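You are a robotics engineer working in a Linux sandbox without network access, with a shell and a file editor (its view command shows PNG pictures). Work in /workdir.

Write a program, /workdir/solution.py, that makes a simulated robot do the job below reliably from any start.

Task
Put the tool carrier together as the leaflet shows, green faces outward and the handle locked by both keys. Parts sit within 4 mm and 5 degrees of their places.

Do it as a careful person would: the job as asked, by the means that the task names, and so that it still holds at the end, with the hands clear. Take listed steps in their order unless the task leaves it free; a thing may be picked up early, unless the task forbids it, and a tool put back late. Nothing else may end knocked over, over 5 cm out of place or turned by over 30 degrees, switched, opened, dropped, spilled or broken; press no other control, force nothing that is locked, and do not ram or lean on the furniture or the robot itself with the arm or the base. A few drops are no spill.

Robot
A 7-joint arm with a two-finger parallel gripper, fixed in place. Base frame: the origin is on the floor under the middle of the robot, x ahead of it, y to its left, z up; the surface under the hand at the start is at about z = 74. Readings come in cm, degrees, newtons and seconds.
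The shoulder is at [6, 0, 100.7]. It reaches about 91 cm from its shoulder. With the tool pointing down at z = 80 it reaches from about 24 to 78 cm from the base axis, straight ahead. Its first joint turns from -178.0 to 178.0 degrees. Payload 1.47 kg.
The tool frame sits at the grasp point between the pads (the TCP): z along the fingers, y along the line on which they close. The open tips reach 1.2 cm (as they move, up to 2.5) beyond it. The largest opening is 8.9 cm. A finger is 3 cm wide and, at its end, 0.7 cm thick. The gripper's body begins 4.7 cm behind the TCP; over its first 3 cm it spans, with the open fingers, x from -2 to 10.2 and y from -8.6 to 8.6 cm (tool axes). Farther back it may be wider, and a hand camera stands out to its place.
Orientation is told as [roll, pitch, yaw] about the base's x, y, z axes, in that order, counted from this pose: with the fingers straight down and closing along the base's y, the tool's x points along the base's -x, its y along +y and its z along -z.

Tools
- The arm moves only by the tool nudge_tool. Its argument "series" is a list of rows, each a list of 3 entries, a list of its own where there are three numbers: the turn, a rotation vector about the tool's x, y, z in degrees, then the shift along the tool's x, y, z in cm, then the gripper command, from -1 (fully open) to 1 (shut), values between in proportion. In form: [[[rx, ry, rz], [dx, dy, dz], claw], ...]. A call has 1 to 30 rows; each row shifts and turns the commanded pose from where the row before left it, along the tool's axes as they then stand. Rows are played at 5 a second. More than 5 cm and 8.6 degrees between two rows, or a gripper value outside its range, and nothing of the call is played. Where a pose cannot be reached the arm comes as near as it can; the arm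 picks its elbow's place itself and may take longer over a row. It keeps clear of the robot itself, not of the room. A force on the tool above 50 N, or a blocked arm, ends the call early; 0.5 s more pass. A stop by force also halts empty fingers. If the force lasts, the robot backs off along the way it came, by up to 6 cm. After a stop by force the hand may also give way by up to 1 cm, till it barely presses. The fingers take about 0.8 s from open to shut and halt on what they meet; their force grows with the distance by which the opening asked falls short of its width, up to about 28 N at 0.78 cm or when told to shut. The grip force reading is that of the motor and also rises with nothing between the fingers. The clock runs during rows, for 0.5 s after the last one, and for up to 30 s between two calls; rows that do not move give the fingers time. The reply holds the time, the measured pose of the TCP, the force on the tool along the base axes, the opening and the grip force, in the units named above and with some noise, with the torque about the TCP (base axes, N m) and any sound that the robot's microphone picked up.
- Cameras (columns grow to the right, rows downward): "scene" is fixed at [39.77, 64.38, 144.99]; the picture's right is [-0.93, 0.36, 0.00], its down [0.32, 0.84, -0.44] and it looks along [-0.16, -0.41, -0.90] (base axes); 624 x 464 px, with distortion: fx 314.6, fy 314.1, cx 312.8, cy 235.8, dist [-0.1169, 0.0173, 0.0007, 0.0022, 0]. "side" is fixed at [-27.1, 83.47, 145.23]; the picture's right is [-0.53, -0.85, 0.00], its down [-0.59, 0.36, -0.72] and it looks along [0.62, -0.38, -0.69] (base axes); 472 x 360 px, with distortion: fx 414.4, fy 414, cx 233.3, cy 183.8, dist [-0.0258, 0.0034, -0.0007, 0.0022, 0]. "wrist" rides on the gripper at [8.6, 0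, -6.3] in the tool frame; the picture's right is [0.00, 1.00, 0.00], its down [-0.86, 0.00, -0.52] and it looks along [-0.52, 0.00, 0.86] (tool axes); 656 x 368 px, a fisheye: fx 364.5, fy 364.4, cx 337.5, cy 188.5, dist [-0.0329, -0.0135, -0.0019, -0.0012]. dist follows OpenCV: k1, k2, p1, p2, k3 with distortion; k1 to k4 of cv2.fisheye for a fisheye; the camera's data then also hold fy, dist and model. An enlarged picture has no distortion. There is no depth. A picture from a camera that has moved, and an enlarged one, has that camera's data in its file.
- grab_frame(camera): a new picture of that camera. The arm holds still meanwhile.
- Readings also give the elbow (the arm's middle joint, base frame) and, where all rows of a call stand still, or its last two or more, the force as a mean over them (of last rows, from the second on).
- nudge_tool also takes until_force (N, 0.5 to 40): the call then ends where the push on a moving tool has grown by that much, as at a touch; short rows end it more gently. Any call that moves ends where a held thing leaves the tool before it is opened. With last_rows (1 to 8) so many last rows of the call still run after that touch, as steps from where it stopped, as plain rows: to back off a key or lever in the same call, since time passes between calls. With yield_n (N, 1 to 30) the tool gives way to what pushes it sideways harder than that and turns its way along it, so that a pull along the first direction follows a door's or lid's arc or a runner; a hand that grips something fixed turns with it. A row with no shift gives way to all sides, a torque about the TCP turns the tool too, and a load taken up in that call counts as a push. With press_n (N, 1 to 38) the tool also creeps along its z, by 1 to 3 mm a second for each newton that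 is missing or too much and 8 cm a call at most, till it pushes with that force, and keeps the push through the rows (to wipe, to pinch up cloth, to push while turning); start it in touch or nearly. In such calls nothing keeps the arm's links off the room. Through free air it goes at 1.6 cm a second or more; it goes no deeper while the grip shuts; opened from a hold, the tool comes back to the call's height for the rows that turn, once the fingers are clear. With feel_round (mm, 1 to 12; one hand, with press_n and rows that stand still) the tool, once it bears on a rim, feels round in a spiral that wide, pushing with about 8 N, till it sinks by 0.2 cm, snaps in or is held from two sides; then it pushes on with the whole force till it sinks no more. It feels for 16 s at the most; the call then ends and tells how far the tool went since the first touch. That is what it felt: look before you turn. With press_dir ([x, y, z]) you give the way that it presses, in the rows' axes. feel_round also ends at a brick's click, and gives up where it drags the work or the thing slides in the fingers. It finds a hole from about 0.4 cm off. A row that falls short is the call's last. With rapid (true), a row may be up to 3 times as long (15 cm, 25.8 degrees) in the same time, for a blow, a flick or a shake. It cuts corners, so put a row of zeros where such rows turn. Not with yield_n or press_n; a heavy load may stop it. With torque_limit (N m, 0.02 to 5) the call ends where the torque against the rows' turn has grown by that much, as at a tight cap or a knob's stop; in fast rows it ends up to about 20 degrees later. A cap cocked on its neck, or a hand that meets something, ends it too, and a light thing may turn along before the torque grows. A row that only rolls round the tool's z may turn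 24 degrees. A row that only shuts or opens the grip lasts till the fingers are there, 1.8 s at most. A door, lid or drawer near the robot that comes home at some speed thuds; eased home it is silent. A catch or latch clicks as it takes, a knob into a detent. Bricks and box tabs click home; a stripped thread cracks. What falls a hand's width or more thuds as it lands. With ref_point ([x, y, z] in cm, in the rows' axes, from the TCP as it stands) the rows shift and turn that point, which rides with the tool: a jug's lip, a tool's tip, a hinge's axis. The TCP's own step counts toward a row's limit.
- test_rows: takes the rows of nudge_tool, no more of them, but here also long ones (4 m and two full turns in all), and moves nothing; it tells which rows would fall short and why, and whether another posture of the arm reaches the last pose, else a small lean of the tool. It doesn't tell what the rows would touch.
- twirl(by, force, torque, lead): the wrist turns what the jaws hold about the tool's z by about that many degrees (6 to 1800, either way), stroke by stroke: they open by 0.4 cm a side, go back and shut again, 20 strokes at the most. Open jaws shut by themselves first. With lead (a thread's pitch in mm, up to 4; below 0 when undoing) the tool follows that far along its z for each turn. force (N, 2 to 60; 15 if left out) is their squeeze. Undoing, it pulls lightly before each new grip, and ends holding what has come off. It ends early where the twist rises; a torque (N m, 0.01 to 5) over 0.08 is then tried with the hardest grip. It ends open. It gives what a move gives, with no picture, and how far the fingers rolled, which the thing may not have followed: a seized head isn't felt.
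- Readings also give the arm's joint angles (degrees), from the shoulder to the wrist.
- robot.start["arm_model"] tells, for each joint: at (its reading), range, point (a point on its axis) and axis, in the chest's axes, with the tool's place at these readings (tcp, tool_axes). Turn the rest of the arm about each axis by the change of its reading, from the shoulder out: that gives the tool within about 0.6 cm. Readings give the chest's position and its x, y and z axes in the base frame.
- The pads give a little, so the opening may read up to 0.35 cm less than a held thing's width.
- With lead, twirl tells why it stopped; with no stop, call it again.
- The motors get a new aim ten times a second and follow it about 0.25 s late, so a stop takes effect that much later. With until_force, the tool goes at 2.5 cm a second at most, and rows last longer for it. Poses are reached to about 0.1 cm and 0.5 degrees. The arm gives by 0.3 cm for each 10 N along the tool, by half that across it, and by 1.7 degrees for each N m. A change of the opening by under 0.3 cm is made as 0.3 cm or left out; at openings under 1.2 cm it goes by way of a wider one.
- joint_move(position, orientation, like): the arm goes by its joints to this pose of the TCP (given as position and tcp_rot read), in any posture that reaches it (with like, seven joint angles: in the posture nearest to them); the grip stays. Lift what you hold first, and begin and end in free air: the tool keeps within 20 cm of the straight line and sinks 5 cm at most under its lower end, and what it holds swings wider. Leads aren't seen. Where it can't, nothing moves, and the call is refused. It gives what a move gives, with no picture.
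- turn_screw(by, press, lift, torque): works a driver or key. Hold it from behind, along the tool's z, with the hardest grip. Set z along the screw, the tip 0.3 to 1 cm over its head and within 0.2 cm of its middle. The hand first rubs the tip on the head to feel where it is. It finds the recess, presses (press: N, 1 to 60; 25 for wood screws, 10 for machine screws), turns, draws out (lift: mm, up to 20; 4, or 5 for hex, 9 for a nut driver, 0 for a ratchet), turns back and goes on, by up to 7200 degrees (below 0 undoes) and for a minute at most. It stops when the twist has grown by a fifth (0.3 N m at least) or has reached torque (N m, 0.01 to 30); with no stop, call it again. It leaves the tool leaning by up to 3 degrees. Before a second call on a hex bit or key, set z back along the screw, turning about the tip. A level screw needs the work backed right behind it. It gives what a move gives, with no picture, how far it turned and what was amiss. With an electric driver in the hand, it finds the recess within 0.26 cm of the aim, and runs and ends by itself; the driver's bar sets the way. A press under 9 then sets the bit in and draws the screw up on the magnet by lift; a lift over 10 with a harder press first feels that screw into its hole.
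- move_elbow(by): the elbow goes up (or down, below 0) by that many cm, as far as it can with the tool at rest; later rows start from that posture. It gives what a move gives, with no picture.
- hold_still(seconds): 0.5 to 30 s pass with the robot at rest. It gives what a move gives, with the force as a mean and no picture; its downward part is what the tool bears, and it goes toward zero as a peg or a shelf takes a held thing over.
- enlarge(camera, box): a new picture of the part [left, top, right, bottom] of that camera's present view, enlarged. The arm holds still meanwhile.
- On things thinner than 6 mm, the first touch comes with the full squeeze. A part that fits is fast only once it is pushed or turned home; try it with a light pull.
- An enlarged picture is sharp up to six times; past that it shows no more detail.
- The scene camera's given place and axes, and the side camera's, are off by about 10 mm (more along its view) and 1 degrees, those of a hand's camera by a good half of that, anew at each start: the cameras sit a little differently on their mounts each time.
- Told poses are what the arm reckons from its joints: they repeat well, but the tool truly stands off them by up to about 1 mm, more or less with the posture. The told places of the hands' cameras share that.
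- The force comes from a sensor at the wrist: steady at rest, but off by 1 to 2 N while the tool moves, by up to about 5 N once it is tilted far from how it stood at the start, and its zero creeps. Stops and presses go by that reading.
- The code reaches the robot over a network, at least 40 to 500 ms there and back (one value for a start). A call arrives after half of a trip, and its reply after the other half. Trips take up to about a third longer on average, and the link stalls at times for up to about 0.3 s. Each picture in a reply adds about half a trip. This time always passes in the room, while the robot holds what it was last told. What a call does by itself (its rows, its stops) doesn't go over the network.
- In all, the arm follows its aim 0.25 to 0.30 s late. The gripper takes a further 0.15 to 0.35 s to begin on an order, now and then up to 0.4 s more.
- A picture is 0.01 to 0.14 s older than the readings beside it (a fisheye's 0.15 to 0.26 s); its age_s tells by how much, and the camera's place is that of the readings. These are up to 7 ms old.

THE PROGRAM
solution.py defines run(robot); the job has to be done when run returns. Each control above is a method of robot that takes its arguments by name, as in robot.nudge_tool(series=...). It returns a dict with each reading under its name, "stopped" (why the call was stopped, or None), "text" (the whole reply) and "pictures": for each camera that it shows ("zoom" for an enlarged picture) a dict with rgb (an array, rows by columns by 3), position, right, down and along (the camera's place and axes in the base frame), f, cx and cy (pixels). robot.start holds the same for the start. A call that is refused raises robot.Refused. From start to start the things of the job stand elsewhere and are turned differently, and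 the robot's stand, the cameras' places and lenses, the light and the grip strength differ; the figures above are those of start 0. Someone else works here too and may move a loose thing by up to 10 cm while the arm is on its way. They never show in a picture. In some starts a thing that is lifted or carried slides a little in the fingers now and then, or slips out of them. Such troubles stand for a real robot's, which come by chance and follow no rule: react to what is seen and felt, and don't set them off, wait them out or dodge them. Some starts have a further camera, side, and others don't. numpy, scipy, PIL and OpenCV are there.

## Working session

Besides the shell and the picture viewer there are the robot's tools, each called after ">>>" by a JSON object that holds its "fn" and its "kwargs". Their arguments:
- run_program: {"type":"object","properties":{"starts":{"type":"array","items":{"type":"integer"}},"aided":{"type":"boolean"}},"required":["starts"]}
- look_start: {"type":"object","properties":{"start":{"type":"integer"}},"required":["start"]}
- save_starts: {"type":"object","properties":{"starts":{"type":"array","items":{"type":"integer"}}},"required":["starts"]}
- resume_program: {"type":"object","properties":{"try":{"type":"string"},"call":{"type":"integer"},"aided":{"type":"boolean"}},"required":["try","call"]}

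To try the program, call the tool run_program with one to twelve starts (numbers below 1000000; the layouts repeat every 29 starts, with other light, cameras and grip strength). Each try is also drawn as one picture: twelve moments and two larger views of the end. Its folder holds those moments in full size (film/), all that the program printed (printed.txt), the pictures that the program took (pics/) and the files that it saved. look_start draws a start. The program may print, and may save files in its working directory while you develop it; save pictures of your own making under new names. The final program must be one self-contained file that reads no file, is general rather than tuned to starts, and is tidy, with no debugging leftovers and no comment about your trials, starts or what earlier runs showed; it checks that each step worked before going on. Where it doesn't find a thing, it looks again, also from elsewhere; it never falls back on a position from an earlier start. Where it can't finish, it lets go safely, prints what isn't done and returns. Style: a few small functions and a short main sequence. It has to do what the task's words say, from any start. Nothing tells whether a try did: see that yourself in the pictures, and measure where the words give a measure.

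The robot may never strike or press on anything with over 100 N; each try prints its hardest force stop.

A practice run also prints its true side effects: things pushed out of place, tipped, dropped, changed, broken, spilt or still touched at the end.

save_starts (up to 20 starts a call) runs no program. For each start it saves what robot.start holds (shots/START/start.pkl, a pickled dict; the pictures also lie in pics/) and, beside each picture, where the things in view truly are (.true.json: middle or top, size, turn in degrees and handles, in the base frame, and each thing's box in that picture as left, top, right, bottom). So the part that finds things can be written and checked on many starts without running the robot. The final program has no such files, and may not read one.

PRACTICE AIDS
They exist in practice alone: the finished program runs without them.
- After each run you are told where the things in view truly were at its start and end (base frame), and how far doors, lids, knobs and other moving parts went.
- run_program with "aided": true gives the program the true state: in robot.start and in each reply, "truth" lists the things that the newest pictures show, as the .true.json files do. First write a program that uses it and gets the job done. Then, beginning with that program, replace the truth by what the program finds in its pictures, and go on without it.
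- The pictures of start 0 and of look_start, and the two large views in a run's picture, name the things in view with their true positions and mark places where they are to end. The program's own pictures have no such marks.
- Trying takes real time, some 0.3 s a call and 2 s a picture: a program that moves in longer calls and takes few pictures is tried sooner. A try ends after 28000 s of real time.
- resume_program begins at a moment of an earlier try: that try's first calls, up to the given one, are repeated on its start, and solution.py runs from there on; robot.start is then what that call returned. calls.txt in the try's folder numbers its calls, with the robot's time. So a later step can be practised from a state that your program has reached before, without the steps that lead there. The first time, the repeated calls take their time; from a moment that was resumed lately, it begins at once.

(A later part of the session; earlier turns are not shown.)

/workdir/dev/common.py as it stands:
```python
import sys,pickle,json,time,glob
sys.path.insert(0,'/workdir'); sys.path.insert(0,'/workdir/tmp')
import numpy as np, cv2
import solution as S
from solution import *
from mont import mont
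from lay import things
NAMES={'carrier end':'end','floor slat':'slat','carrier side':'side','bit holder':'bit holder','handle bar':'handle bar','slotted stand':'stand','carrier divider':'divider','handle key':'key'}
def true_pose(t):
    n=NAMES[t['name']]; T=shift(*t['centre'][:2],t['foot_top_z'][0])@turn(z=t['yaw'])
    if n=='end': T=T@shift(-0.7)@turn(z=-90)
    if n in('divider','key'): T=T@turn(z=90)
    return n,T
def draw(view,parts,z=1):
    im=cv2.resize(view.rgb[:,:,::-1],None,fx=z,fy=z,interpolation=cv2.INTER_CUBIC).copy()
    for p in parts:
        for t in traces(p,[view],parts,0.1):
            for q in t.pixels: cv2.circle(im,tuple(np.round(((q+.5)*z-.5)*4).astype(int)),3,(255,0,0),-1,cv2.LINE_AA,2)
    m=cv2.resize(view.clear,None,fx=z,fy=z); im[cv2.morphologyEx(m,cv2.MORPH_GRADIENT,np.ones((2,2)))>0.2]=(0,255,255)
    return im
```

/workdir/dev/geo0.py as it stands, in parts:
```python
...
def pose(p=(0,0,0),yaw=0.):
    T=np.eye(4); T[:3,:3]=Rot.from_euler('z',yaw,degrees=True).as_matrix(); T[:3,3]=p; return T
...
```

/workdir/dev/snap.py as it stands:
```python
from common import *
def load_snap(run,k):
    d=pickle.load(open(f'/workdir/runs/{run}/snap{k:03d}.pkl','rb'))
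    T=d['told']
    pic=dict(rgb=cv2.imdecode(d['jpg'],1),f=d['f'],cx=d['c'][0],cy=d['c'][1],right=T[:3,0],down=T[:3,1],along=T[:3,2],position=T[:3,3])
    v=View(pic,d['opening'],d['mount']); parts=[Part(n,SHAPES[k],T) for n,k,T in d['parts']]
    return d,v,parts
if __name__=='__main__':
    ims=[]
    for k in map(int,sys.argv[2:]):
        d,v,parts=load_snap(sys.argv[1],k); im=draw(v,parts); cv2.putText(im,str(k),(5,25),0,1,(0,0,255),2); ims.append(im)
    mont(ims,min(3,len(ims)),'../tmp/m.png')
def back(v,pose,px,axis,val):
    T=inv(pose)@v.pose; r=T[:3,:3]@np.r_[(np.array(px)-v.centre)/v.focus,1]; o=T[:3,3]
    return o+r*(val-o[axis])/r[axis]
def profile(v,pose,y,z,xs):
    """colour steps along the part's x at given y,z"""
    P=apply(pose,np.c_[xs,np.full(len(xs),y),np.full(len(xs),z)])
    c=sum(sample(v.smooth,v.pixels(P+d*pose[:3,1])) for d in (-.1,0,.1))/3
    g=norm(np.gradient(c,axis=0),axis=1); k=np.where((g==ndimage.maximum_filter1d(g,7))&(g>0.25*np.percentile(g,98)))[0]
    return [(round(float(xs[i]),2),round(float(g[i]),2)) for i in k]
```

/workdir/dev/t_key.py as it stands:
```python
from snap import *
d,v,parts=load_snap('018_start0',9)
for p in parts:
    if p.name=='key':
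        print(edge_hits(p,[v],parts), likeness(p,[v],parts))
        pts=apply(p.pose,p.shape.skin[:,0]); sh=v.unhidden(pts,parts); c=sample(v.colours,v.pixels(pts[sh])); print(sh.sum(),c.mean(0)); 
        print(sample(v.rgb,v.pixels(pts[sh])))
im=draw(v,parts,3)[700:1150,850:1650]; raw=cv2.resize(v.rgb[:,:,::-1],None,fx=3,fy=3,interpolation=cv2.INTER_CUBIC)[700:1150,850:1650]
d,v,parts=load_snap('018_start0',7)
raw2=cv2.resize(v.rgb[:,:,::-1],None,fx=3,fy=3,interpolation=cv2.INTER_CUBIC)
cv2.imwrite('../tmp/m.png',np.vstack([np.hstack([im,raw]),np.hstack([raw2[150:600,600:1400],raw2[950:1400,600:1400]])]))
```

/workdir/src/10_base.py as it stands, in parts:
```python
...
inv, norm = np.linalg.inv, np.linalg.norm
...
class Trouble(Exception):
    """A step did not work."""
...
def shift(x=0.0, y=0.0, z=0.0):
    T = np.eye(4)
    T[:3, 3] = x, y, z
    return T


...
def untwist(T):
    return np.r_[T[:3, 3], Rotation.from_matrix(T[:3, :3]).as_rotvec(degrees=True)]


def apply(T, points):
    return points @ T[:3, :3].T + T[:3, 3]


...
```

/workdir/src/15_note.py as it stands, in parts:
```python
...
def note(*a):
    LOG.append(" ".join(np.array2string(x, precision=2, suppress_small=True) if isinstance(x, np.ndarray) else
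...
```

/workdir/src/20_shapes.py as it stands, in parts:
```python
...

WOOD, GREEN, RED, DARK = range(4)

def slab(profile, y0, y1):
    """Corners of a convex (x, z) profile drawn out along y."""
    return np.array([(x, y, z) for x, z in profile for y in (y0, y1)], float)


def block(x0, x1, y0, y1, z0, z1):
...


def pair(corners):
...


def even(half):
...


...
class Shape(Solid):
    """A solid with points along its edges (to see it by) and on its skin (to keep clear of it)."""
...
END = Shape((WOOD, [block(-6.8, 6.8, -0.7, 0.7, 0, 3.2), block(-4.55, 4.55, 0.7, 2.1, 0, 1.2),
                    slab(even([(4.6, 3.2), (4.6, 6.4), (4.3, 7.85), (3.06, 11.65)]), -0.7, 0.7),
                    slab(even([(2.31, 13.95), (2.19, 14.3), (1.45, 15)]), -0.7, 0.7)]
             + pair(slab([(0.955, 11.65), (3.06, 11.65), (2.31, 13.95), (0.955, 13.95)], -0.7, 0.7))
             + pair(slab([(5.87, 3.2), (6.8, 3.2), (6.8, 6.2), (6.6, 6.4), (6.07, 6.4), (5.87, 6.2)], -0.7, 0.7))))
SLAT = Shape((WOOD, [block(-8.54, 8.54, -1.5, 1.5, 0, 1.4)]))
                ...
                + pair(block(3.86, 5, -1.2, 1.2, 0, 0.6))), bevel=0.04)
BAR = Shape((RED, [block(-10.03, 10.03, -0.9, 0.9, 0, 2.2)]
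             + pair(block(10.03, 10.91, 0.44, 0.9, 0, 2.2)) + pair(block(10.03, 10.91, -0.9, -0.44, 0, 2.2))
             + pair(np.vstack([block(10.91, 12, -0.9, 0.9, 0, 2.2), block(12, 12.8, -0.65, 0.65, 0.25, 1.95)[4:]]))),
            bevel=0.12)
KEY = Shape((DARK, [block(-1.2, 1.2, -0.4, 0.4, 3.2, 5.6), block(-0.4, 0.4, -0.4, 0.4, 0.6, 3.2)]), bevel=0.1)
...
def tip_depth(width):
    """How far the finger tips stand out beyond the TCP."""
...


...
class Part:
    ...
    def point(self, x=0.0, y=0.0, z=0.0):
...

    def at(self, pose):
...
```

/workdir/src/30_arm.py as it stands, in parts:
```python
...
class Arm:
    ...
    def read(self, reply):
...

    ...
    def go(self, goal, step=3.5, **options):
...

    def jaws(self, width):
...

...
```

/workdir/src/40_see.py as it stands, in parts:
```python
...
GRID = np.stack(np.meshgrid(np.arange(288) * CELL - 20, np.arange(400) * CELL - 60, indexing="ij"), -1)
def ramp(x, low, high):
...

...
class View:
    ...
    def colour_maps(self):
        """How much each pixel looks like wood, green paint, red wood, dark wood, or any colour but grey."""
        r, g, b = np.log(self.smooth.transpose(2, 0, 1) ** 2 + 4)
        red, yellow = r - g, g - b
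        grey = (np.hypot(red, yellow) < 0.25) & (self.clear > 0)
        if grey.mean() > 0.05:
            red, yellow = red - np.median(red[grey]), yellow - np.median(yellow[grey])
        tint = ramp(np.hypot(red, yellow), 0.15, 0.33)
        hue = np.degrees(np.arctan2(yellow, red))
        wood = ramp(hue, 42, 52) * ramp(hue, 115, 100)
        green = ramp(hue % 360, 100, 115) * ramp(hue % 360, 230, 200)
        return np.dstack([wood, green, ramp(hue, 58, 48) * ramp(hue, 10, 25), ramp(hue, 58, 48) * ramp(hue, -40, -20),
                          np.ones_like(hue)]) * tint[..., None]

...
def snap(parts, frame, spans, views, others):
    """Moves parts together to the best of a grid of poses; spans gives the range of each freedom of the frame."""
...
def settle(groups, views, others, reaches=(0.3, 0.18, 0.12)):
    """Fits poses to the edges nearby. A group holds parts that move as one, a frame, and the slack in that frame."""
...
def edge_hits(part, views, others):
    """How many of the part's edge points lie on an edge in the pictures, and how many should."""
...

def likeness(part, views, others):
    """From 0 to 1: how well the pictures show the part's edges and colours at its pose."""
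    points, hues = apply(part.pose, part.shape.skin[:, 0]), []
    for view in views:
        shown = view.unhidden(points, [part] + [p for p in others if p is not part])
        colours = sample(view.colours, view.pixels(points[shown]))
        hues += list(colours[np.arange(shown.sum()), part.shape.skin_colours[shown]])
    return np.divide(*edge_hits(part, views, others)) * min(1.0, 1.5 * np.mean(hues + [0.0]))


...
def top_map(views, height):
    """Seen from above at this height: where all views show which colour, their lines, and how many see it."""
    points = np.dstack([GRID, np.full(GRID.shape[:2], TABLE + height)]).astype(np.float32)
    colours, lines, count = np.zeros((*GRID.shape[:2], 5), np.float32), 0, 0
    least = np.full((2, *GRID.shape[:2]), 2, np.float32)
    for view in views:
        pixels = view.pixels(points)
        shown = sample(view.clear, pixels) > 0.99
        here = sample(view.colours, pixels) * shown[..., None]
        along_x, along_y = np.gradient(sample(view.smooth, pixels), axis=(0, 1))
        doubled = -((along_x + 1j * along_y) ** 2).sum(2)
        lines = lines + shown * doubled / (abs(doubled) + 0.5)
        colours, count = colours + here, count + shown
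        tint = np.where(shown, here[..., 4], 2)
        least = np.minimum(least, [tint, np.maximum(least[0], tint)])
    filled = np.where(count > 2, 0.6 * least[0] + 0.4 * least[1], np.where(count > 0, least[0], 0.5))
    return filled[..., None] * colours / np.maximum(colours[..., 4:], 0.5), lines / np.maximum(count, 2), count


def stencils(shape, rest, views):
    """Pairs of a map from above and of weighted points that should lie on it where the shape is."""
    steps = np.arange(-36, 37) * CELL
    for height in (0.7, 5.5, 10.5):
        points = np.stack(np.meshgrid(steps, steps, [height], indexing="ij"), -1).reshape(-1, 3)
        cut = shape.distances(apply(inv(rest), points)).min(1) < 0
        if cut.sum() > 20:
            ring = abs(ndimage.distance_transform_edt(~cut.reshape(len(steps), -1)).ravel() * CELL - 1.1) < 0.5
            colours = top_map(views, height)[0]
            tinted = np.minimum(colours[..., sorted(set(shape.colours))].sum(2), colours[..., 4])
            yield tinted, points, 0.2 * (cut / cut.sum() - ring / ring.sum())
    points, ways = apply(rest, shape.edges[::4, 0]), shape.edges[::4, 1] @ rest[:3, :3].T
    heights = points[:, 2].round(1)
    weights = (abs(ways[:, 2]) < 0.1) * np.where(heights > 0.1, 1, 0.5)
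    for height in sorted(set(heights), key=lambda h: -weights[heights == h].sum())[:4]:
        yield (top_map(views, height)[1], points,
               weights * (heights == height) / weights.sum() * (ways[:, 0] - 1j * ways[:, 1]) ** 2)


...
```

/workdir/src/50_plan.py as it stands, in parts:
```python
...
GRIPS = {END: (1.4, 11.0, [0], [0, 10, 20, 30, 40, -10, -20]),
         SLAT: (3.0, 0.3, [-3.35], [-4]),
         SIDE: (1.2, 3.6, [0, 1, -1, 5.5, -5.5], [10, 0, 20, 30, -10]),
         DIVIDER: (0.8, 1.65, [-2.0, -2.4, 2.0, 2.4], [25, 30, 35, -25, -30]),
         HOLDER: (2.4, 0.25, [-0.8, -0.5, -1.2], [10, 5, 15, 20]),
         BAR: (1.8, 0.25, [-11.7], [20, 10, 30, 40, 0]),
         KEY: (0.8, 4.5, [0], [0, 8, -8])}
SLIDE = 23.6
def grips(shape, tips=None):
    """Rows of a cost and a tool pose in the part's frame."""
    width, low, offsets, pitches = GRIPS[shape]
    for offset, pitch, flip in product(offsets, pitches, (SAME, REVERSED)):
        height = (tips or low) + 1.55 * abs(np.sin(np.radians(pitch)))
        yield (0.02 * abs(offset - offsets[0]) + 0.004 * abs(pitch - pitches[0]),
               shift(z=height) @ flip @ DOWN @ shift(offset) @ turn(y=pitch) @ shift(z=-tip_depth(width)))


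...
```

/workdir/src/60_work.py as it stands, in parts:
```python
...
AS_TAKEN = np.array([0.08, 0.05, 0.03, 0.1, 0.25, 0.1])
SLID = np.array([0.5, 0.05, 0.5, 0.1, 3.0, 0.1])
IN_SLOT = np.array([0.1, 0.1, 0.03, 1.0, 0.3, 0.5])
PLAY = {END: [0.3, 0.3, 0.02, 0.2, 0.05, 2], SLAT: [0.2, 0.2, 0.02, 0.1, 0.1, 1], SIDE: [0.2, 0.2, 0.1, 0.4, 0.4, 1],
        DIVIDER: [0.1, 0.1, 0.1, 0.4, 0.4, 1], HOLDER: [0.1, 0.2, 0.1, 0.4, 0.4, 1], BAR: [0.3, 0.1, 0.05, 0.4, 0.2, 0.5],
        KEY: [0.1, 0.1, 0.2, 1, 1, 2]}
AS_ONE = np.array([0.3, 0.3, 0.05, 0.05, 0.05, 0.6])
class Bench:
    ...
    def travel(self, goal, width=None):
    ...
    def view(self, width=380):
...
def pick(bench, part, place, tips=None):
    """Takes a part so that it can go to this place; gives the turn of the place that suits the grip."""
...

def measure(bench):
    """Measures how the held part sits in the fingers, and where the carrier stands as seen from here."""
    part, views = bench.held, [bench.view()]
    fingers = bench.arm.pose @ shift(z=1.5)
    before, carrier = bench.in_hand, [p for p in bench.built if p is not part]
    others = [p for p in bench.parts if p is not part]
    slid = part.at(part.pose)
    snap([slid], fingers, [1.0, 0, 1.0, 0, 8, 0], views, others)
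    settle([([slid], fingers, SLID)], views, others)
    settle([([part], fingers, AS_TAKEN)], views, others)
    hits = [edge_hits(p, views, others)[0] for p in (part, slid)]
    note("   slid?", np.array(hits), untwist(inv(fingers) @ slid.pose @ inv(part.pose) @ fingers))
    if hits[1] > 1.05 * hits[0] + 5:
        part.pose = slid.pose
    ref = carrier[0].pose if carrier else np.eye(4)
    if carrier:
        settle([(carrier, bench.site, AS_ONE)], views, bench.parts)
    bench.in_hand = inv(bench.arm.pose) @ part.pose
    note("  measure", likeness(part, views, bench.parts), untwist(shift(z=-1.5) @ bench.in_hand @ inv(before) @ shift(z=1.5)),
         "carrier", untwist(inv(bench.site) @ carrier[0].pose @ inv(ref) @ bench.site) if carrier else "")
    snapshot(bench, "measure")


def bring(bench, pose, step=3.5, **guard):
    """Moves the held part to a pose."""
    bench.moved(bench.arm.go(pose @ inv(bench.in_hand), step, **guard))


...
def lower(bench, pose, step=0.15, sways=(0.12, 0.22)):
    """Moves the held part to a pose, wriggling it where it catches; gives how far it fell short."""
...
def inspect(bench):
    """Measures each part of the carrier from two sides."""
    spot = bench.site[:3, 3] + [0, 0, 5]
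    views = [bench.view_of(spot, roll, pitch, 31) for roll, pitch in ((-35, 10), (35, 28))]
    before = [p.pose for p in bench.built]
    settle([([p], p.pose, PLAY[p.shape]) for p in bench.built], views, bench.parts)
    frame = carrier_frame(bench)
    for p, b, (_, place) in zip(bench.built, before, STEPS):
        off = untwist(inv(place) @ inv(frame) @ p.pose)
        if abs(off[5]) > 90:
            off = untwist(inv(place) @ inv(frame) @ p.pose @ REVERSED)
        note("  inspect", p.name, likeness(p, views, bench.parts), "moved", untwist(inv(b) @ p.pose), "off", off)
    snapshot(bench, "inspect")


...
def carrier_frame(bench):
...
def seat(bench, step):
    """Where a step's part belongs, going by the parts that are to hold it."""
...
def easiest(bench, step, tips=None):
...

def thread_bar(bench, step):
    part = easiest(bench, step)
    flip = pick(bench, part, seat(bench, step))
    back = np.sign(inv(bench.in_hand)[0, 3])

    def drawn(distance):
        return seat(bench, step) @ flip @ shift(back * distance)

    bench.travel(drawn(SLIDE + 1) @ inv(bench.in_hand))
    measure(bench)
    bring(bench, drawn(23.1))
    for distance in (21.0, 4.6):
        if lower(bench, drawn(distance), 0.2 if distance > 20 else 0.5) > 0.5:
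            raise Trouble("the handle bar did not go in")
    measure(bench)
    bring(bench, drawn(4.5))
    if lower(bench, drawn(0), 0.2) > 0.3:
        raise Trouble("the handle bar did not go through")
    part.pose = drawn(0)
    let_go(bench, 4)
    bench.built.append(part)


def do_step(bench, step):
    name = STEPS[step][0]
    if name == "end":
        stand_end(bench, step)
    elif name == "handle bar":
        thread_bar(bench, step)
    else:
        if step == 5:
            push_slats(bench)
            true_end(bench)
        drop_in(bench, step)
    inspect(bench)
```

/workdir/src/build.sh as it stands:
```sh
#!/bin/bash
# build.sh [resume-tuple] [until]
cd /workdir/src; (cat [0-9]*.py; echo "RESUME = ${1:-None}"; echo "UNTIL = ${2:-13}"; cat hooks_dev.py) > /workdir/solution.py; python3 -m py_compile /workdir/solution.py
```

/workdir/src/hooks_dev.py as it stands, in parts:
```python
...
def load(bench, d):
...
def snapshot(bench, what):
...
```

```bash
cd /workdir/src; python3 - <<'EOF'
import re
def sub(f,a,b,n=1):
    s=open(f).read(); assert a in s,(f,a); open(f,'w').write(s.replace(a,b) if n==0 else s.replace(a,b,n))
sub('20_shapes.py','WOOD, GREEN, RED, DARK = range(4)','WOOD, GREEN, RED, ANY = range(4)')
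sub('20_shapes.py','DARK','ANY',0)
sub('20_shapes.py','''                    slab(even([(4.6, 3.2), (4.6, 6.4), (4.3, 7.85), (3.06, 11.65)]), -0.7, 0.7),
                    slab(even([(2.31, 13.95), (2.19, 14.3), (1.45, 15)]), -0.7, 0.7)]
             + pair(slab([(0.955, 11.65), (3.06, 11.65), (2.31, 13.95), (0.955, 13.95)], -0.7, 0.7))
             + pair(slab([(5.87, 3.2), (6.8, 3.2), (6.8, 6.2), (6.6, 6.4), (6.07, 6.4), (5.87, 6.2)], -0.7, 0.7))))''',
'''                    slab(even([(4.6, 3.2), (4.6, 6.4), (4.3, 7.85), (3.11, 11.5)]), -0.7, 0.7),
                    slab(even([(2.26, 14.1), (2.19, 14.3), (1.45, 15)]), -0.7, 0.7)]
             + pair(slab([(1.1, 11.5), (3.11, 11.5), (2.26, 14.1), (1.1, 14.1)], -0.7, 0.7))
             + pair(slab([(5.87, 3.2), (6.8, 3.2), (6.8, 6.2), (6.6, 6.4), (6.07, 6.4), (5.87, 6.2)], -0.7, 0.7))),
            bevel=0.08)''')
sub('20_shapes.py','''BAR = Shape((RED, [block(-10.03, 10.03, -0.9, 0.9, 0, 2.2)]
             + pair(block(10.03, 10.91, 0.44, 0.9, 0, 2.2)) + pair(block(10.03, 10.91, -0.9, -0.44, 0, 2.2))
             + pair(np.vstack([block(10.91, 12, -0.9, 0.9, 0, 2.2), block(12, 12.8, -0.65, 0.65, 0.25, 1.95)[4:]]))),
            bevel=0.12)''',
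'''CHEEK = slab([(0.44, 0), (0.44, 2.05), (0.59, 2.2), (0.9, 2.2), (0.9, 0)], 9.8, 11.1)[:, [1, 0, 2]]
BAR = Shape((RED, [slab(even([(10.03, 0), (10.03, 2.05), (9.88, 2.2)]), -0.9, 0.9)] + pair(CHEEK) + pair(CHEEK * [1, -1, 1])
             + pair(np.vstack([slab([(10.91, 0), (10.91, 2.05), (11.06, 2.2), (12, 2.2), (12, 0)], -0.9, 0.9),
                               block(12, 12.8, -0.65, 0.65, 0.25, 1.95)[4:]]))), bevel=0.1)''')
sub('40_see.py','''        """How much each pixel looks like wood, green paint, red wood, dark wood, or any colour but grey."""''','''        """How much each pixel looks like wood, green paint, red wood, or any colour but grey."""''')
sub('40_see.py','''        return np.dstack([wood, green, ramp(hue, 58, 48) * ramp(hue, 10, 25), ramp(hue, 58, 48) * ramp(hue, -40, -20),
                          np.ones_like(hue)]) * tint[..., None]''','''        return np.dstack([wood, green, ramp(hue, 58, 48) * ramp(hue, 10, 25), np.ones_like(hue)]) * tint[..., None]''')
s=open('40_see.py').read()
s=s.replace('np.zeros((*GRID.shape[:2], 5), np.float32)','np.zeros((*GRID.shape[:2], 4), np.float32)').replace('here[..., 4]','here[..., ANY]').replace('colours[..., 4:]','colours[..., ANY:]').replace('colours[..., 4]','colours[..., ANY]')
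s=s.replace('''def likeness(part''','''def refit(parts, frame, slack, spans, views, others):
    """Fits parts that move as one; a farther pose within the spans is taken only where it is clearly better."""
    moved = [part.at(part.pose) for part in parts]
    scene = [part for part in others if part not in parts] + moved
    snap(moved, frame, spans, views, scene)
    settle([(moved, frame, np.maximum(slack, np.divide(spans, 3)))], views, scene)
    settle([(parts, frame, slack)], views, others)
    near, far = (sum(edge_hits(p, views, rest)[0] for p in group) for group, rest in ((parts, others), (moved, scene)))
    note("   refit", parts[0].name, near, far, untwist(inv(frame) @ moved[0].pose @ inv(parts[0].pose) @ frame))
    if far > 1.06 * near + 8:
        for part, copy in zip(parts, moved):
            part.pose = copy.pose


def likeness(part''',1)
open('40_see.py','w').write(s)
sub('50_plan.py','BAR: (1.8, 0.25, [-11.7], [20, 10, 30, 40, 0])','BAR: (1.8, 0.25, [-11.5], [50, 40, 30, 20, 10, 0])')
sub('50_plan.py','0.004 * abs(pitch - pitches[0])','(0.02 if shape is BAR else 0.004) * abs(pitch - pitches[0])')
s=open('60_work.py').read()
a=s.index('def measure(bench)'); b=s.index('def bring(')
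s=s[:a]+'''def measure(bench, drag=0.0):
    """Measures how the held part sits in the fingers, and where the carrier stands as seen from here."""
    part, views = bench.held, [bench.view()]
    before, carrier = bench.in_hand, [p for p in bench.built if p is not part]
    refit([part], bench.arm.pose @ shift(z=1.5), AS_TAKEN, [1.0, 0, 1.0, 0, 8, 0], views, bench.parts)
    ref = carrier[0].pose if carrier else np.eye(4)
    if carrier:
        refit(carrier, carrier_frame(bench), AS_ONE, [drag + 0.8, 0.8, 0, 0, 0, 2.5], views, bench.parts)
    bench.in_hand = inv(bench.arm.pose) @ part.pose
    note("  measure", likeness(part, views, bench.parts), untwist(shift(z=-1.5) @ bench.in_hand @ inv(before) @ shift(z=1.5)),
         "carrier", untwist(inv(bench.site) @ carrier[0].pose @ inv(ref) @ bench.site) if carrier else "")
    snapshot(bench, "measure")


'''+s[b:]
s=s.replace('SLID = np.array([0.5, 0.05, 0.5, 0.1, 3.0, 0.1])\n','')
s=s.replace('''    before = [p.pose for p in bench.built]
    settle([([p]''','''    before = [p.pose for p in bench.built]
    refit(bench.built, carrier_frame(bench), AS_ONE, [2.4, 1.6, 0, 0, 0, 6], views, bench.parts)
    settle([([p]''')
s=s.replace('''    spot = bench.site[:3, 3] + [0, 0, 5]''','''    spot = carrier_frame(bench)[:3, 3] + [0, 0, 5]''')
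a=s.index('def thread_bar('); b=s.index('def do_step(')
s=s[:a]+'''def thread_bar(bench, step):
    """Slides the bar through the near end until its tip rests in the far one, then pushes it home."""
    part = easiest(bench, step)
    flip = pick(bench, part, seat(bench, step))
    back = np.sign(inv(bench.in_hand)[0, 3])

    def drawn(distance):
        return seat(bench, step) @ flip @ shift(back * distance, 0, -0.03)

    bench.travel(drawn(SLIDE + 1) @ inv(bench.in_hand))
    measure(bench)
    bring(bench, drawn(23.2))
    for distance in (20.0, 16.0, 10.0, 4.8, 3.55):
        if lower(bench, drawn(distance), 0.3 if 4 < distance < 20 else 0.12) > 0.5:
            raise Trouble("the handle bar did not go in")
        measure(bench, 2.4)
    bench.arm.jaws(GRIPS[BAR][0] + 0.8)
    bench.held = None
    bench.built.append(part)
    bench.moved(bench.arm.go(shift(*3.6 * back * part.pose[:3, 0]) @ bench.arm.pose, 0.7))
    push_bar(bench, part, back)


def push_bar(bench, bar, back):
    """Pushes the loose bar with the corner of the shut fingers until it stands out evenly at both ends."""
    arm, corner = bench.arm, np.array([1.55, 0, tip_depth(0)])
    carrier = [p for p in bench.built if p is not bar]

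    def behind(pose, distance):
        return shift(*apply(pose, np.array([back * (12.8 + distance), 0, 1.1])) - apply(arm.pose, corner)) @ arm.pose

    arm.jaws(0)
    for _ in range(6):
        bench.moved(arm.go(behind(bar.pose, 0.6), 0.7))
        views = [bench.view()]
        refit(carrier, carrier_frame(bench), AS_ONE, [3.2, 0.8, 0, 0, 0, 2.5], views, bench.parts)
        refit([bar], bar.pose, PLAY[BAR], [1.0, 0, 0, 0, 0, 0], views, bench.parts)
        settle([([p], p.pose, PLAY[p.shape]) for p in bench.built], views, bench.parts)
        out = back * (bar.point() - seat(bench, 10)[:3, 3]) @ bar.pose[:3, 0]
        note("  push_bar", out, untwist(inv(bench.site) @ carrier_frame(bench)))
        snapshot(bench, "push")
        if out < 0.12:
            return bench.moved(arm.go(shift(z=5) @ behind(bar.pose, 1.0), 1.5))
        push = min(out - 0.4, 1.5) if out > 0.7 else out
        bar.pose = bar.pose @ shift(-back * push)
        arm.go(behind(bar.pose, 0), 0.12, until_force=5)
    raise Trouble("the handle bar does not go through")


'''+s[b:]
open('60_work.py','w').write(s)
EOF
grep -n "\.\.\., 4" *.py; ./build.sh "('018_start0',10)"; cd ../dev; python3 t_key.py | grep float; time python3 t_det.py 010_start0 010_start3 2>&1 | tail -40
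```

```text
(np.float64(77.35332570075988), np.float64(110.2)) 0.701935804907077
(np.float64(95.12141275405884), np.float64(132.60000000000002)) 0.7173560539521782
010_start0 spots 1190 [-0.03  0.58  0.23 -0.39 -0.43 -0.12] edges [-0.01  0.6   0.29 -0.32 -0.44 -0.09] t 2 7 1
    10 0.11/-1 0.08/-0 0.11/-0 0.09/0 0.05/-0 0.11/-0 0.09/-0 0.14/0 0.07/0 0.05/0
     side [.93, .87]  end [.84, .86]  stand [.85]  slat [.86, .85, .76]  handle bar [.81]  bit holder [.77]
Traceback (most recent call last):
  File "/workdir/dev/t_det.py", line 22, in <module>
    im=(m[0][...,:3]*.6+m[0][...,4:]*.4)*255
        ~~~~~~~~~~~~~~~^~~~~~~~~~~~~~~~
ValueError: operands could not be broadcast together with shapes (288,400,3) (288,400,0) 
real	0m9.559s
user	0m11.607s
sys	0m0.798s
```

```bash
cd /workdir/dev; sed -i 's/m\[0\]\[\.\.\.,4:\]/m[0][...,3:]/' t_det.py; sed -n 280,285p ../runs/018_start0/calls.txt | cut -c1-150
```

```text
280 712.6 s nudge_tool
281 713.1 s enlarge
282 717.9 s nudge_tool
283 718.3 s enlarge
284 725.4 s nudge_tool
285 725.8 s enlarge
```

>>> {"fn": "resume_program", "kwargs": {"try": "018_start0", "call": 282, "aided": true}}

```text
start 0: the program ran to its end; ended at 831 s after 46 calls; force stops 0; side effects: fr rail2 was pushed out of place; fr rail1 was pushed out of place; tt handle is still touched; picture: runs/019_start0/film.png
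truly, at the start (base frame, cm): carrier end middle [33.3, 57.9, 81.5], turned -47.0 degrees; carrier end middle [57.6, 35.9, 81.5], turned -138.0 degrees; floor slat middle [47.7, 54.7, 74.7], turned 54.0 degrees; floor slat middle [51.4, 45.2, 74.7], turned 48.0 degrees; floor slat middle [51.0, 17.9, 74.7], turned -40.0 degrees; carrier side middle [31.4, 69.1, 77.2], turned 61.0 degrees; carrier divider middle [21.4, 45.0, 76.4], turned 61.0 degrees; handle key middle [29.1, 40.8, 77.3], turned 61.0 degrees; carrier side middle [19.4, 67.8, 77.2], turned -127.0 degrees; carrier divider middle [23.8, 49.2, 76.4], turned 61.0 degrees; handle key middle [31.5, 45.0, 77.3], turned 61.0 degrees; bit holder middle [38.1, 34.5, 74.8], turned -141.0 degrees; handle bar middle [16.9, 76.4, 75.1], turned 50.0 degrees; slotted stand middle [24.7, 46.0, 74.9], turned -29.0 degrees
truly, at the end (base frame, cm): carrier end middle [75.3, 11.6, 81.5], turned 135.0 degrees; carrier end middle [62.6, 23.2, 81.5], turned -45.0 degrees; floor slat middle [71.2, 19.6, 75.9], turned -43.0 degrees; floor slat middle [66.8, 15.2, 75.9], turned -43.0 degrees; floor slat middle [69.0, 17.4, 75.9], turned 137.0 degrees; carrier side middle [72.7, 21.1, 77.2], turned 137.0 degrees; carrier divider middle [71.5, 15.1, 78.5], turned 135.0 degrees; handle key middle [29.1, 40.8, 77.3], turned 60.0 degrees; carrier side middle [65.3, 13.7, 77.2], turned -43.0 degrees; carrier divider middle [66.5, 19.7, 78.5], turned 135.0 degrees; handle key middle [31.5, 45.0, 77.3], turned 60.0 degrees; bit holder middle [68.9, 17.4, 80.0], turned -43.0 degrees; handle bar middle [58.0, 27.9, 86.3], turned -44.0 degrees; slotted stand middle [24.8, 46.1, 74.9], turned -30.0 degrees; soccer ball middle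 [81.6, 39.3, 84.2], turned -51.0 degrees; carrier leaflet middle [59.5, 76.2, 87.3], turned -47.0 degrees
 "solution.py", line 1316, in push_bar
    raise Trouble("the handle bar does not go through")
<run_path>.Trouble: the handle bar does not go through
```

```bash
cd /workdir; cat runs/019_start0/log.txt | cut -c1-170; cd dev; python3 snap.py 019_start0 2 3 4 5 6 7
```

```text
pick handle bar 1.23 [-13.44   0.     3.06] 50.00 3.80 0 [ 88.05  66.23  77.09 -38.32 -31.   -39.23]
  sight handle bar 0.86 [-0.07 -0.05  0.    0.    0.   -0.05] #1
   go [ 0.04 -0.03 -0.03 -0.02 -0.    0.17] [-0.8  1.2 -1.1] 
   go [ 0.03 -0.05 -0.01 -0.02 -0.    0.17] [-0.5  1.2 -0.9] 
  grip 1.80 [-0.7  1.3 -0.8] [ 0.04 -0.05 -0.02 -0.02  0.1   0.17]
   go [ 0.05  0.03  0.02  0.   -0.2   0.  ] [-0.7  1.4 -1.5] 
   refit handle bar 233.00 234.20 [-0.03  0.    0.02  0.    0.14 -0.  ]
   refit end 30.82 31.92 [-0.03 -0.13  0.   -0.   -0.    0.72]
  measure 0.86 [-0.03 -0.08  0.    0.03  0.   -0.03] carrier [ 0.02  0.04  0.    0.   -0.    0.06] #2
   truth handle bar [-0.01 -0.02 -0.07] tilt 0 z [-0.05  0.01]
   go [-0.02 -0.02 -0.01 -0.14 -0.1  -0.05] [ 0.  -0.1 -1.3] 
   STOP 292 stopped in row 16: the force on the tool changed by as much 
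   go [-1.02  0.02 -1.32 -0.14 -0.1  -0.05] [-0.8 -0.3 -1.7] stopped in row 16: the force on the tool changed by as much 
  lower [-1.68 -0.04  0.04 -0.13  0.1  -0.07] [-0.8 -0.3 -1.7]
  wriggle [-1.46  0.02 -0.   -0.19  0.2  -0.15] [-2.   1.3 -1.3]
   go [ 0.03 -0.16 -0.   -0.31 -0.2   0.01] [-2.   1.3 -0.7] 
  lower [ 0.    0.09 -0.02 -0.19  0.2  -0.25] [-2.   1.3 -0.7]
   refit handle bar 232.64 233.24 [ 0.04 -0.   -0.04 -0.   -0.04 -0.  ]
   refit end 33.76 104.66 [-1.79  0.09  0.   -0.   -0.   -0.62]
  measure 0.87 [-0.01  0.01 -0.   -0.01  0.01  0.  ] carrier [-1.81  0.03  0.   -0.   -0.   -0.65] #3
   truth handle bar [-0.01 -0.04  0.04] tilt 0 z [ 0.08 -0.  ]
   go [ 0.01 -0.02  0.01 -0.06 -0.08  0.05] [-1.7  1.2 -1.5] 
  lower [ 0.01  0.   -0.02 -0.    0.08 -0.08] [-1.7  1.2 -1.5]
   refit handle bar 233.23 233.22 [-0.02 -0.    0.01  0.    0.18  0.  ]
   refit end 44.30 35.27 [-3.35  0.62  0.   -0.   -0.   -1.74]
  measure 0.86 [ 0.   -0.03  0.    0.02  0.02 -0.02] carrier [ 0.01  0.05 -0.    0.    0.    0.09] #4
   truth handle bar [0.01 0.   0.02] tilt 0 z [0.04 0.01]
   STOP 298 stopped in row 19: the force on the tool changed by as much 
   go [-0.6   0.03 -0.67 -0.03  0.03  0.02] [ 0.   0.  -1.4] stopped in row 19: the force on the tool changed by as much 
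  lower [-0.89 -0.03 -0.02 -0.   -0.03 -0.04] [ 0.   0.  -1.4]
  wriggle [-0.62  0.03  0.02 -0.   -0.13 -0.04] [-0.3  0.2 -1.1]
   STOP 300 stopped in row 3: the force on the tool changed by as much a
   go [-0.35 -0.06 -0.44 -0.1   0.03  0.09] [ 0.  -0.1 -1.3] stopped in row 3: the force on the tool changed by as much a
  lower [-0.56  0.03  0.02 -0.   -0.03 -0.14] [ 0.  -0.1 -1.3]
  wriggle [-0.21 -0.08 -0.05 -0.   -0.03 -0.14] [ 0.2 -0.7 -1.3]
   go [-0.   -0.03 -0.05 -0.18 -0.07  0.15] [ 0.  -0.5 -1.6] 
  lower [-0.05 -0.03  0.02 -0.    0.07 -0.24] [ 0.  -0.5 -1.6]
   refit handle bar 231.00 231.00 [-0.    0.    0.    0.    0.02 -0.  ]
   refit end 48.08 41.80 [-3.39  0.64  0.02  0.   -0.   -2.47]
  measure 0.85 [ 0.   -0.    0.    0.05  0.   -0.05] carrier [ 0.14 -0.02 -0.01 -0.    0.    0.01] #5
   truth handle bar [-0.06  0.02 -0.01] tilt 0 z [ 0.   -0.02]
   go [-0.    0.03  0.01 -0.14 -0.06  0.11] [ 0.   0.  -1.3] 
  lower [ 0.   -0.07 -0.02 -0.01  0.06 -0.18] [ 0.   0.  -1.3]
   refit handle bar 205.79 204.37 [ 0.02 -0.   -0.03 -0.    0.01  0.  ]
   refit end 104.91 94.51 [-3.22  0.41  0.01 -0.    0.   -1.7 ]
  measure 0.84 [-0.03  0.01 -0.01  0.02 -0.   -0.02] carrier [-0.01  0.02 -0.02  0.   -0.   -0.13] #6
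   truth handle bar [-0.06  0.01  0.06] tilt 0 z [0.08 0.05]
   go [ 0.02 -0.01  0.07 -0.02 -0.07  0.01] [-0.2 -0.4 -1.2] 
  lower [ 0.06  0.   -0.04 -0.01  0.07 -0.02] [-0.2 -0.4 -1.2]
   refit handle bar 208.83 207.65 [ 0.02  0.   -0.02 -0.    0.05 -0.  ]
   refit end 135.79 148.89 [-0.74  0.03 -0.    0.   -0.    0.63]
  measure 0.86 [ 0.   -0.02 -0.    0.02  0.01 -0.02] carrier [-0.01 -0.02 -0.02 -0.    0.   -0.26] #7
   truth handle bar [-0.01 -0.04  0.08] tilt 0 z [0.09 0.07]
   go [ 0.01 -0.03 -0.01  0.    0.    0.  ] [-0.4 -0.3 -1. ] 
   go [ 0.    0.   -0.02  0.    0.    0.  ] [ 0.1 -0.3 -0.3] 
   refit end 65.63 43.17 [-3.22 -0.13 -0.01  0.    0.    0.32]
   refit handle bar 60.53 45.06 [-0.77 -0.   -0.01  0.04 -0.02 -0.06]
  push_bar 3.45 [-1.88 -0.03 -0.02  0.    0.   -0.76] #8
   STOP 313 stopped in row 15: the force on the tool changed by as much 
   go [-0.54 -0.13 -0.72  0.    0.    0.  ] [-1.3  1.   0.1] stopped in row 15: the force on the tool changed by as much 
   go [-0.05 -0.09 -0.27  0.3  -0.1   0.  ] [-2.2  2.9  1.2] 
   refit end 95.28 67.17 [-2.96  0.49  0.    0.    0.   -3.21]
   refit handle bar 53.44 53.71 [ 0.  0. -0. -0. -0.  0.]
  push_bar 2.02 [-2.1   0.   -0.03  0.    0.   -0.35] #9
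   STOP 316 stopped in row 12: the force on the tool changed by as much 
   go [-0.9  -0.04 -1.2   0.12 -0.1   0.07] [-1.1  1.  -0.1] stopped in row 12: the force on the tool changed by as much 
   go [-0.33 -0.12 -0.72  0.58 -0.2  -0.06] [-6.1  5.7  3.9] 
   refit end 87.70 75.27 [-1.39  0.02 -0.01  0.    0.   -0.02]
   refit handle bar 49.61 48.63 [ 0.  0. -0.  0. -0.  0.]
  push_bar 0.34 [-2.05  0.08 -0.02  0.    0.   -0.47] #10
   STOP 319 stopped in row 6: the force on the tool changed by as much a
   go [-0.88 -0.16 -1.57  0.22 -0.2   0.07] [-1.   0.4 -0.4] stopped in row 6: the force on the tool changed by as much a
   go [-0.4  -0.25 -1.05  0.75 -0.5  -0.12] [-7.9  9.5  4.8] 
   refit end 78.35 88.68 [-1.3   0.05 -0.01 -0.    0.   -1.39]
   refit handle bar 56.70 56.69 [-0. -0.  0.  0.  0. -0.]
  push_bar 0.16 [-2.06  0.07 -0.01  0.    0.   -0.83] #11
   STOP 322 stopped in row 7: the force on the tool changed by as much a
   go [-0.7  -0.31 -1.46  0.75 -0.59  0.16] [-0.4  0.5 -0.5] stopped in row 7: the force on the tool changed by as much a
   go [-0.3  -0.28 -0.97  0.95 -0.41 -0.11] [-5.9  6.9  4.6] 
   refit end 69.81 73.51 [-1.18 -0.01  0.01  0.    0.   -0.99]
   refit handle bar 59.29 59.29 [-0. -0.  0.  0.  0. -0.]
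  push_bar 0.20 [-2.15  0.09 -0.01  0.    0.   -0.59] #12
   STOP 325 stopped in row 7: the force on the tool changed by as much a
   go [-0.79 -0.24 -1.49 -0.05 -0.41 -0.11] [-0.9  2.   0.5] stopped in row 7: the force on the tool changed by as much a
   go [-0.48 -0.2  -0.96  0.31 -0.38  0.3 ] [-8.   8.6  6.8] 
   refit end 69.58 57.89 [-3.16  0.79 -0.    0.    0.   -0.53]
   refit handle bar 58.15 57.48 [-0.   -0.    0.    0.    0.01 -0.  ]
  push_bar 0.32 [-2.26  0.11 -0.01  0.    0.   -0.69] #13
   STOP 328 stopped in row 6: the force on the tool changed by as much a
   go [-0.85 -0.22 -1.51  0.27 -0.1  -0.06] [-1.8  1.1  0.4] stopped in row 6: the force on the tool changed by as much a
Traceback (most recent call last):
  File "solution.py", line 1380, in run
    do_step(bench, step); save(bench, step + 1)
    ~~~~~~~^^^^^^^^^^^^^
  File "solution.py", line 1324, in do_step
    thread_bar(bench, step)
    ~~~~~~~~~~^^^^^^^^^^^^^
  File "solution.py", line 1290, in thread_bar
    push_bar(bench, part, back)
    ~~~~~~~~^^^^^^^^^^^^^^^^^^^
  File "solution.py", line 1316, in push_bar
    raise Trouble("the handle bar does not go through")
<run_path>.Trouble: the handle bar does not go through
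```

View /workdir/tmp/m.png

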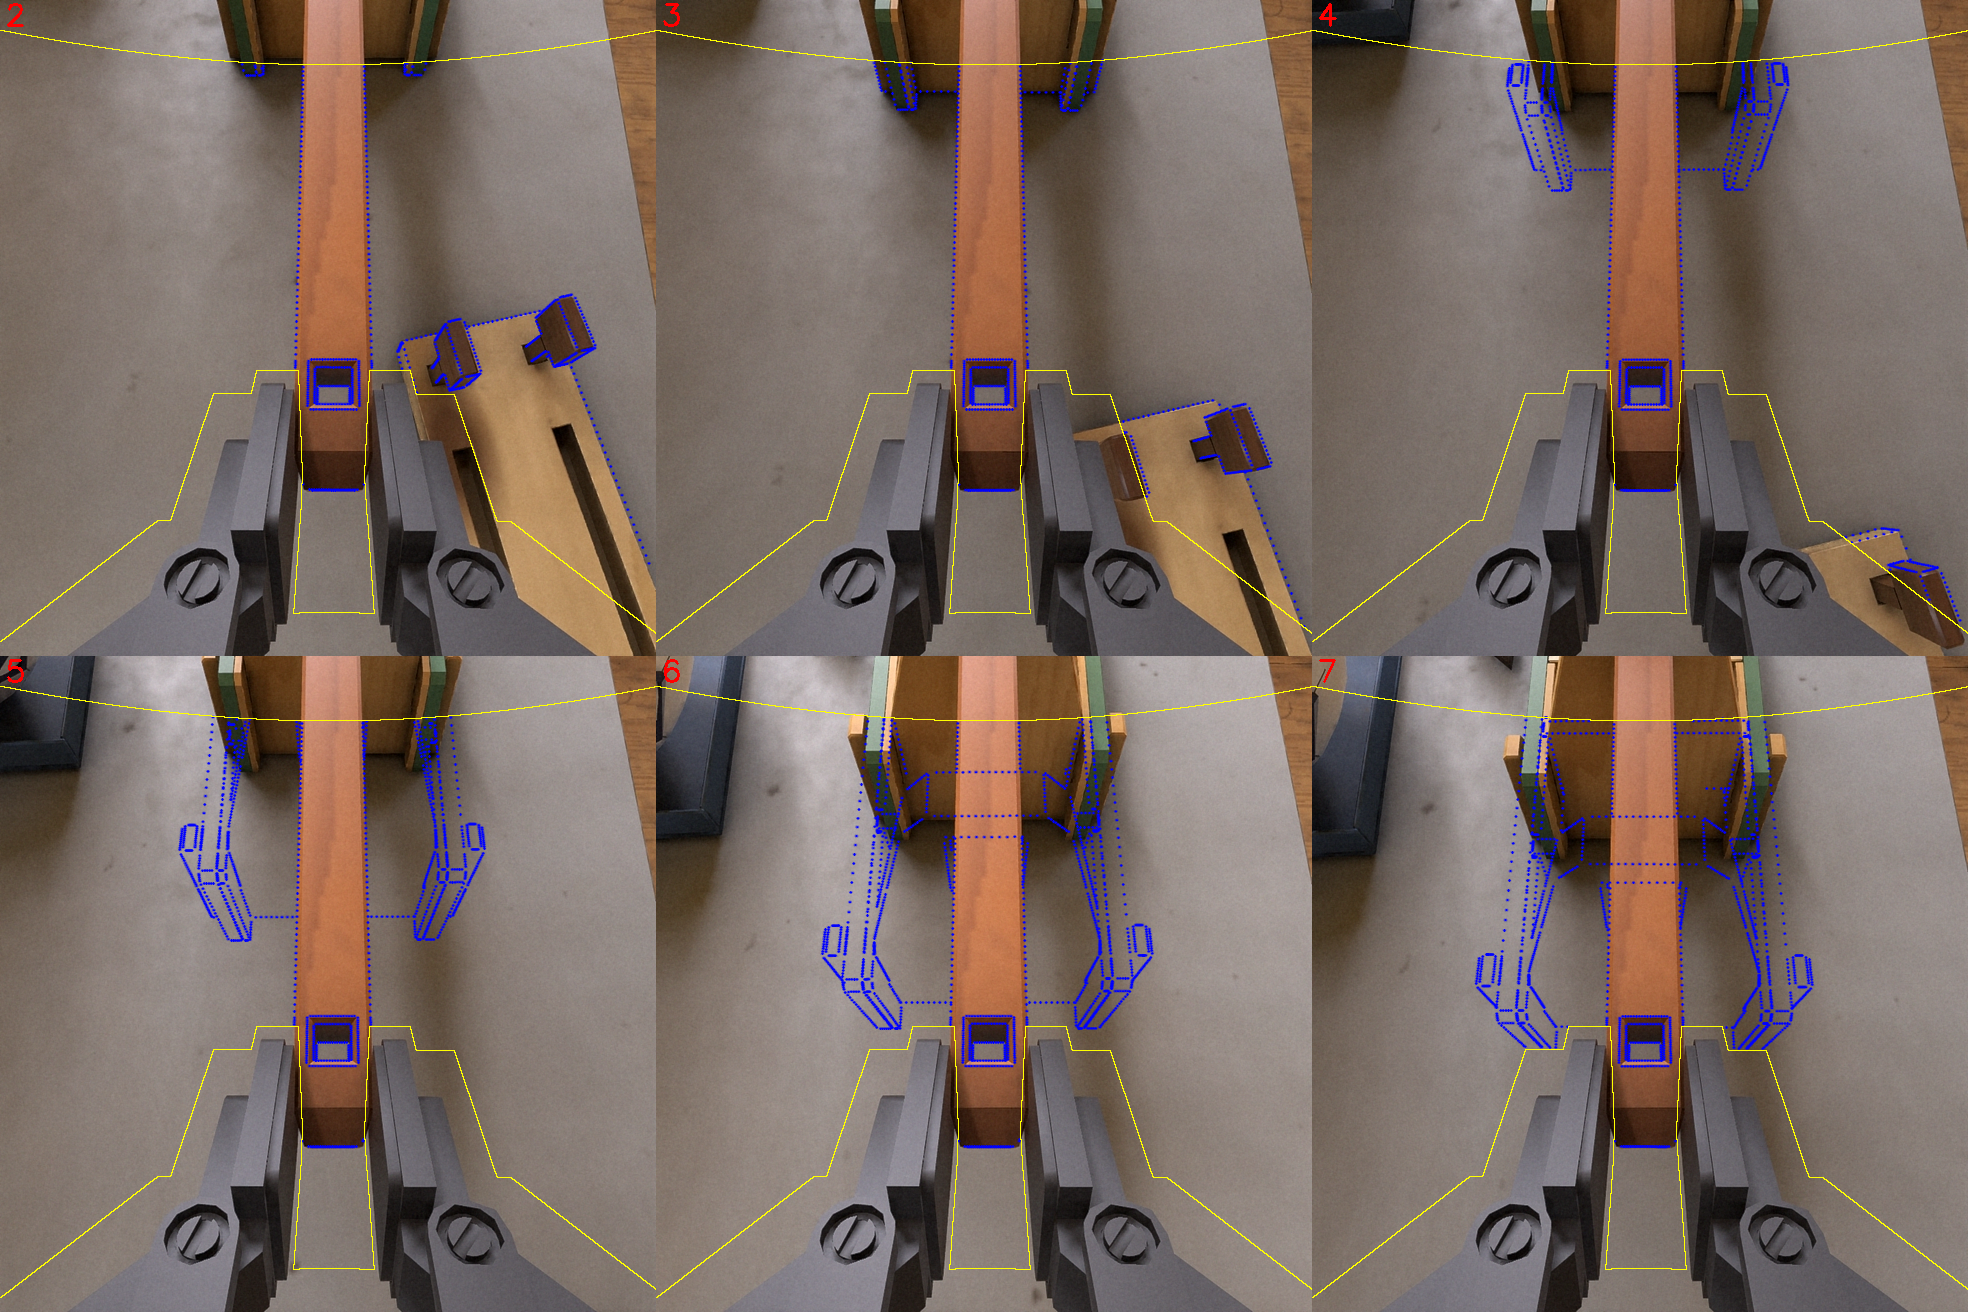

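```bash
cd /workdir/dev; python3 - <<'EOF'
import pickle,numpy as np
for run,o in (('018_start0',262),('019_start0',283)):
  L=pickle.load(open(f'../runs/{run}/calls.pkl','rb'))
  print(run)
  for i,(k,a,r) in enumerate(L):
    if k=='enlarge' and 285<i+o<318:
        print(i+o,[(t['name'][-4:],t['centre'],t['foot_top_z'],t['yaw']) for t in r['truth'] if t['name'] in('handle bar',) or (t['name']=='carrier end' and t['centre'][1]>22)])
    elif 285<i+o<300 and run[2]=='9': print('   ',i+o,r['position'],r['tcp_rot'],r['ft_force'],r['torque'])
print([t for t in L[6][2]['truth'] if t['name']=='handle bar'])
EOF
```

```text
018_start0
290 [(' end', [52.1, 33.2, 81.5], [74.0, 89.0], -42.0), (' bar', [40.3, 44.0, 86.6], [85.5, 87.8], -42.0)]
297 [(' end', [52.4, 32.9, 81.5], [74.0, 89.0], -42.0), (' bar', [55.0, 30.5, 86.8], [85.6, 87.9], -42.0)]
306 [(' end', [54.2, 31.3, 81.5], [74.0, 89.0], -42.0), (' bar', [58.6, 27.3, 86.8], [85.7, 87.9], -43.0)]
309 [(' end', [54.2, 31.3, 81.5], [74.0, 89.0], -42.0), (' bar', [58.6, 27.3, 86.8], [85.7, 87.9], -43.0)]
311 [(' end', [54.2, 31.3, 81.5], [74.0, 89.0], -42.0), (' bar', [58.6, 27.3, 86.8], [85.7, 87.9], -43.0)]
019_start0
    286 [8.2, 66.16, 77.12] [-0.2, 50.0, -130.6] [-0.5, 1.2, -0.9] [-0.04, -0.1, -0.14]
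    287 [8.2, 66.16, 77.13] [-0.2, 50.1, -130.6] [-0.7, 1.3, -0.8] [-0.04, -0.14, -0.16]
    288 [8.25, 66.18, 79.65] [-0.2, 49.9, -130.6] [-0.7, 1.4, -1.5] [-0.11, -0.08, -0.18]
    289 [30.36, 53.01, 88.72] [0.3, 50.0, 137.8] [0.2, -0.2, -1.6] [0.01, 0.0, -0.01]
290 [(' end', [52.1, 33.2, 81.5], [74.0, 89.0], -42.0), (' bar', [40.3, 44.0, 86.6], [85.5, 87.8], -42.0)]
    291 [31.31, 52.02, 88.81] [0.2, 50.0, 137.8] [0.0, -0.1, -1.3] [0.02, 0.0, -0.01]
    292 [32.43, 50.95, 88.88] [0.2, 50.0, 137.8] [-0.8, -0.3, -1.7] [0.02, -0.1, 0.1]
    293 [32.65, 50.86, 88.86] [0.3, 49.9, 137.8] [-2.0, 1.3, -1.3] [-0.04, -0.12, 0.05]
    294 [33.8, 49.95, 88.84] [0.3, 49.9, 137.7] [-2.0, 1.3, -0.7] [-0.01, -0.05, -0.02]
295 [(' end', [53.6, 31.9, 81.5], [74.0, 89.1], -42.0), (' bar', [43.7, 40.9, 86.8], [85.7, 87.9], -43.0)]
    296 [38.22, 46.16, 88.83] [0.0, 50.0, 137.0] [-1.7, 1.2, -1.5] [0.01, -0.03, 0.01]
297 [(' end', [57.9, 28.0, 81.5], [74.0, 89.1], -43.0), (' bar', [48.1, 37.1, 86.8], [85.7, 87.9], -43.0)]
    298 [41.83, 42.59, 88.8] [0.0, 50.1, 137.1] [0.0, 0.0, -1.4] [0.02, 0.0, 0.03]
    299 [42.07, 42.46, 88.82] [0.0, 50.2, 137.1] [-0.3, 0.2, -1.1] [0.0, -0.03, 0.02]
303 [(' end', [61.8, 24.2, 81.5], [74.0, 89.0], -43.0), (' bar', [52.3, 33.0, 86.8], [85.7, 87.9], -43.0)]
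305 [(' end', [61.8, 24.2, 81.5], [74.0, 89.0], -43.0), (' bar', [56.0, 29.5, 86.8], [85.7, 87.9], -43.0)]
307 [(' end', [61.8, 24.2, 81.5], [74.0, 89.0], -43.0), (' bar', [57.1, 28.6, 86.8], [85.7, 87.9], -43.0)]
312 [(' end', [61.7, 24.3, 81.5], [74.0, 89.1], -43.0), (' bar', [56.9, 28.8, 86.3], [84.0, 88.5], -43.0)]
315 [(' end', [61.8, 24.2, 81.5], [74.0, 89.0], -43.0), (' bar', [57.0, 28.7, 86.3], [84.0, 88.5], -43.0)]
[{'name': 'handle bar', 'centre': [40.3, 44.0, 86.6], 'size': [25.6, 1.8, 2.2], 'yaw': -42.0, 'tilt': 0, 'foot_top_z': [85.5, 87.8]}]
```

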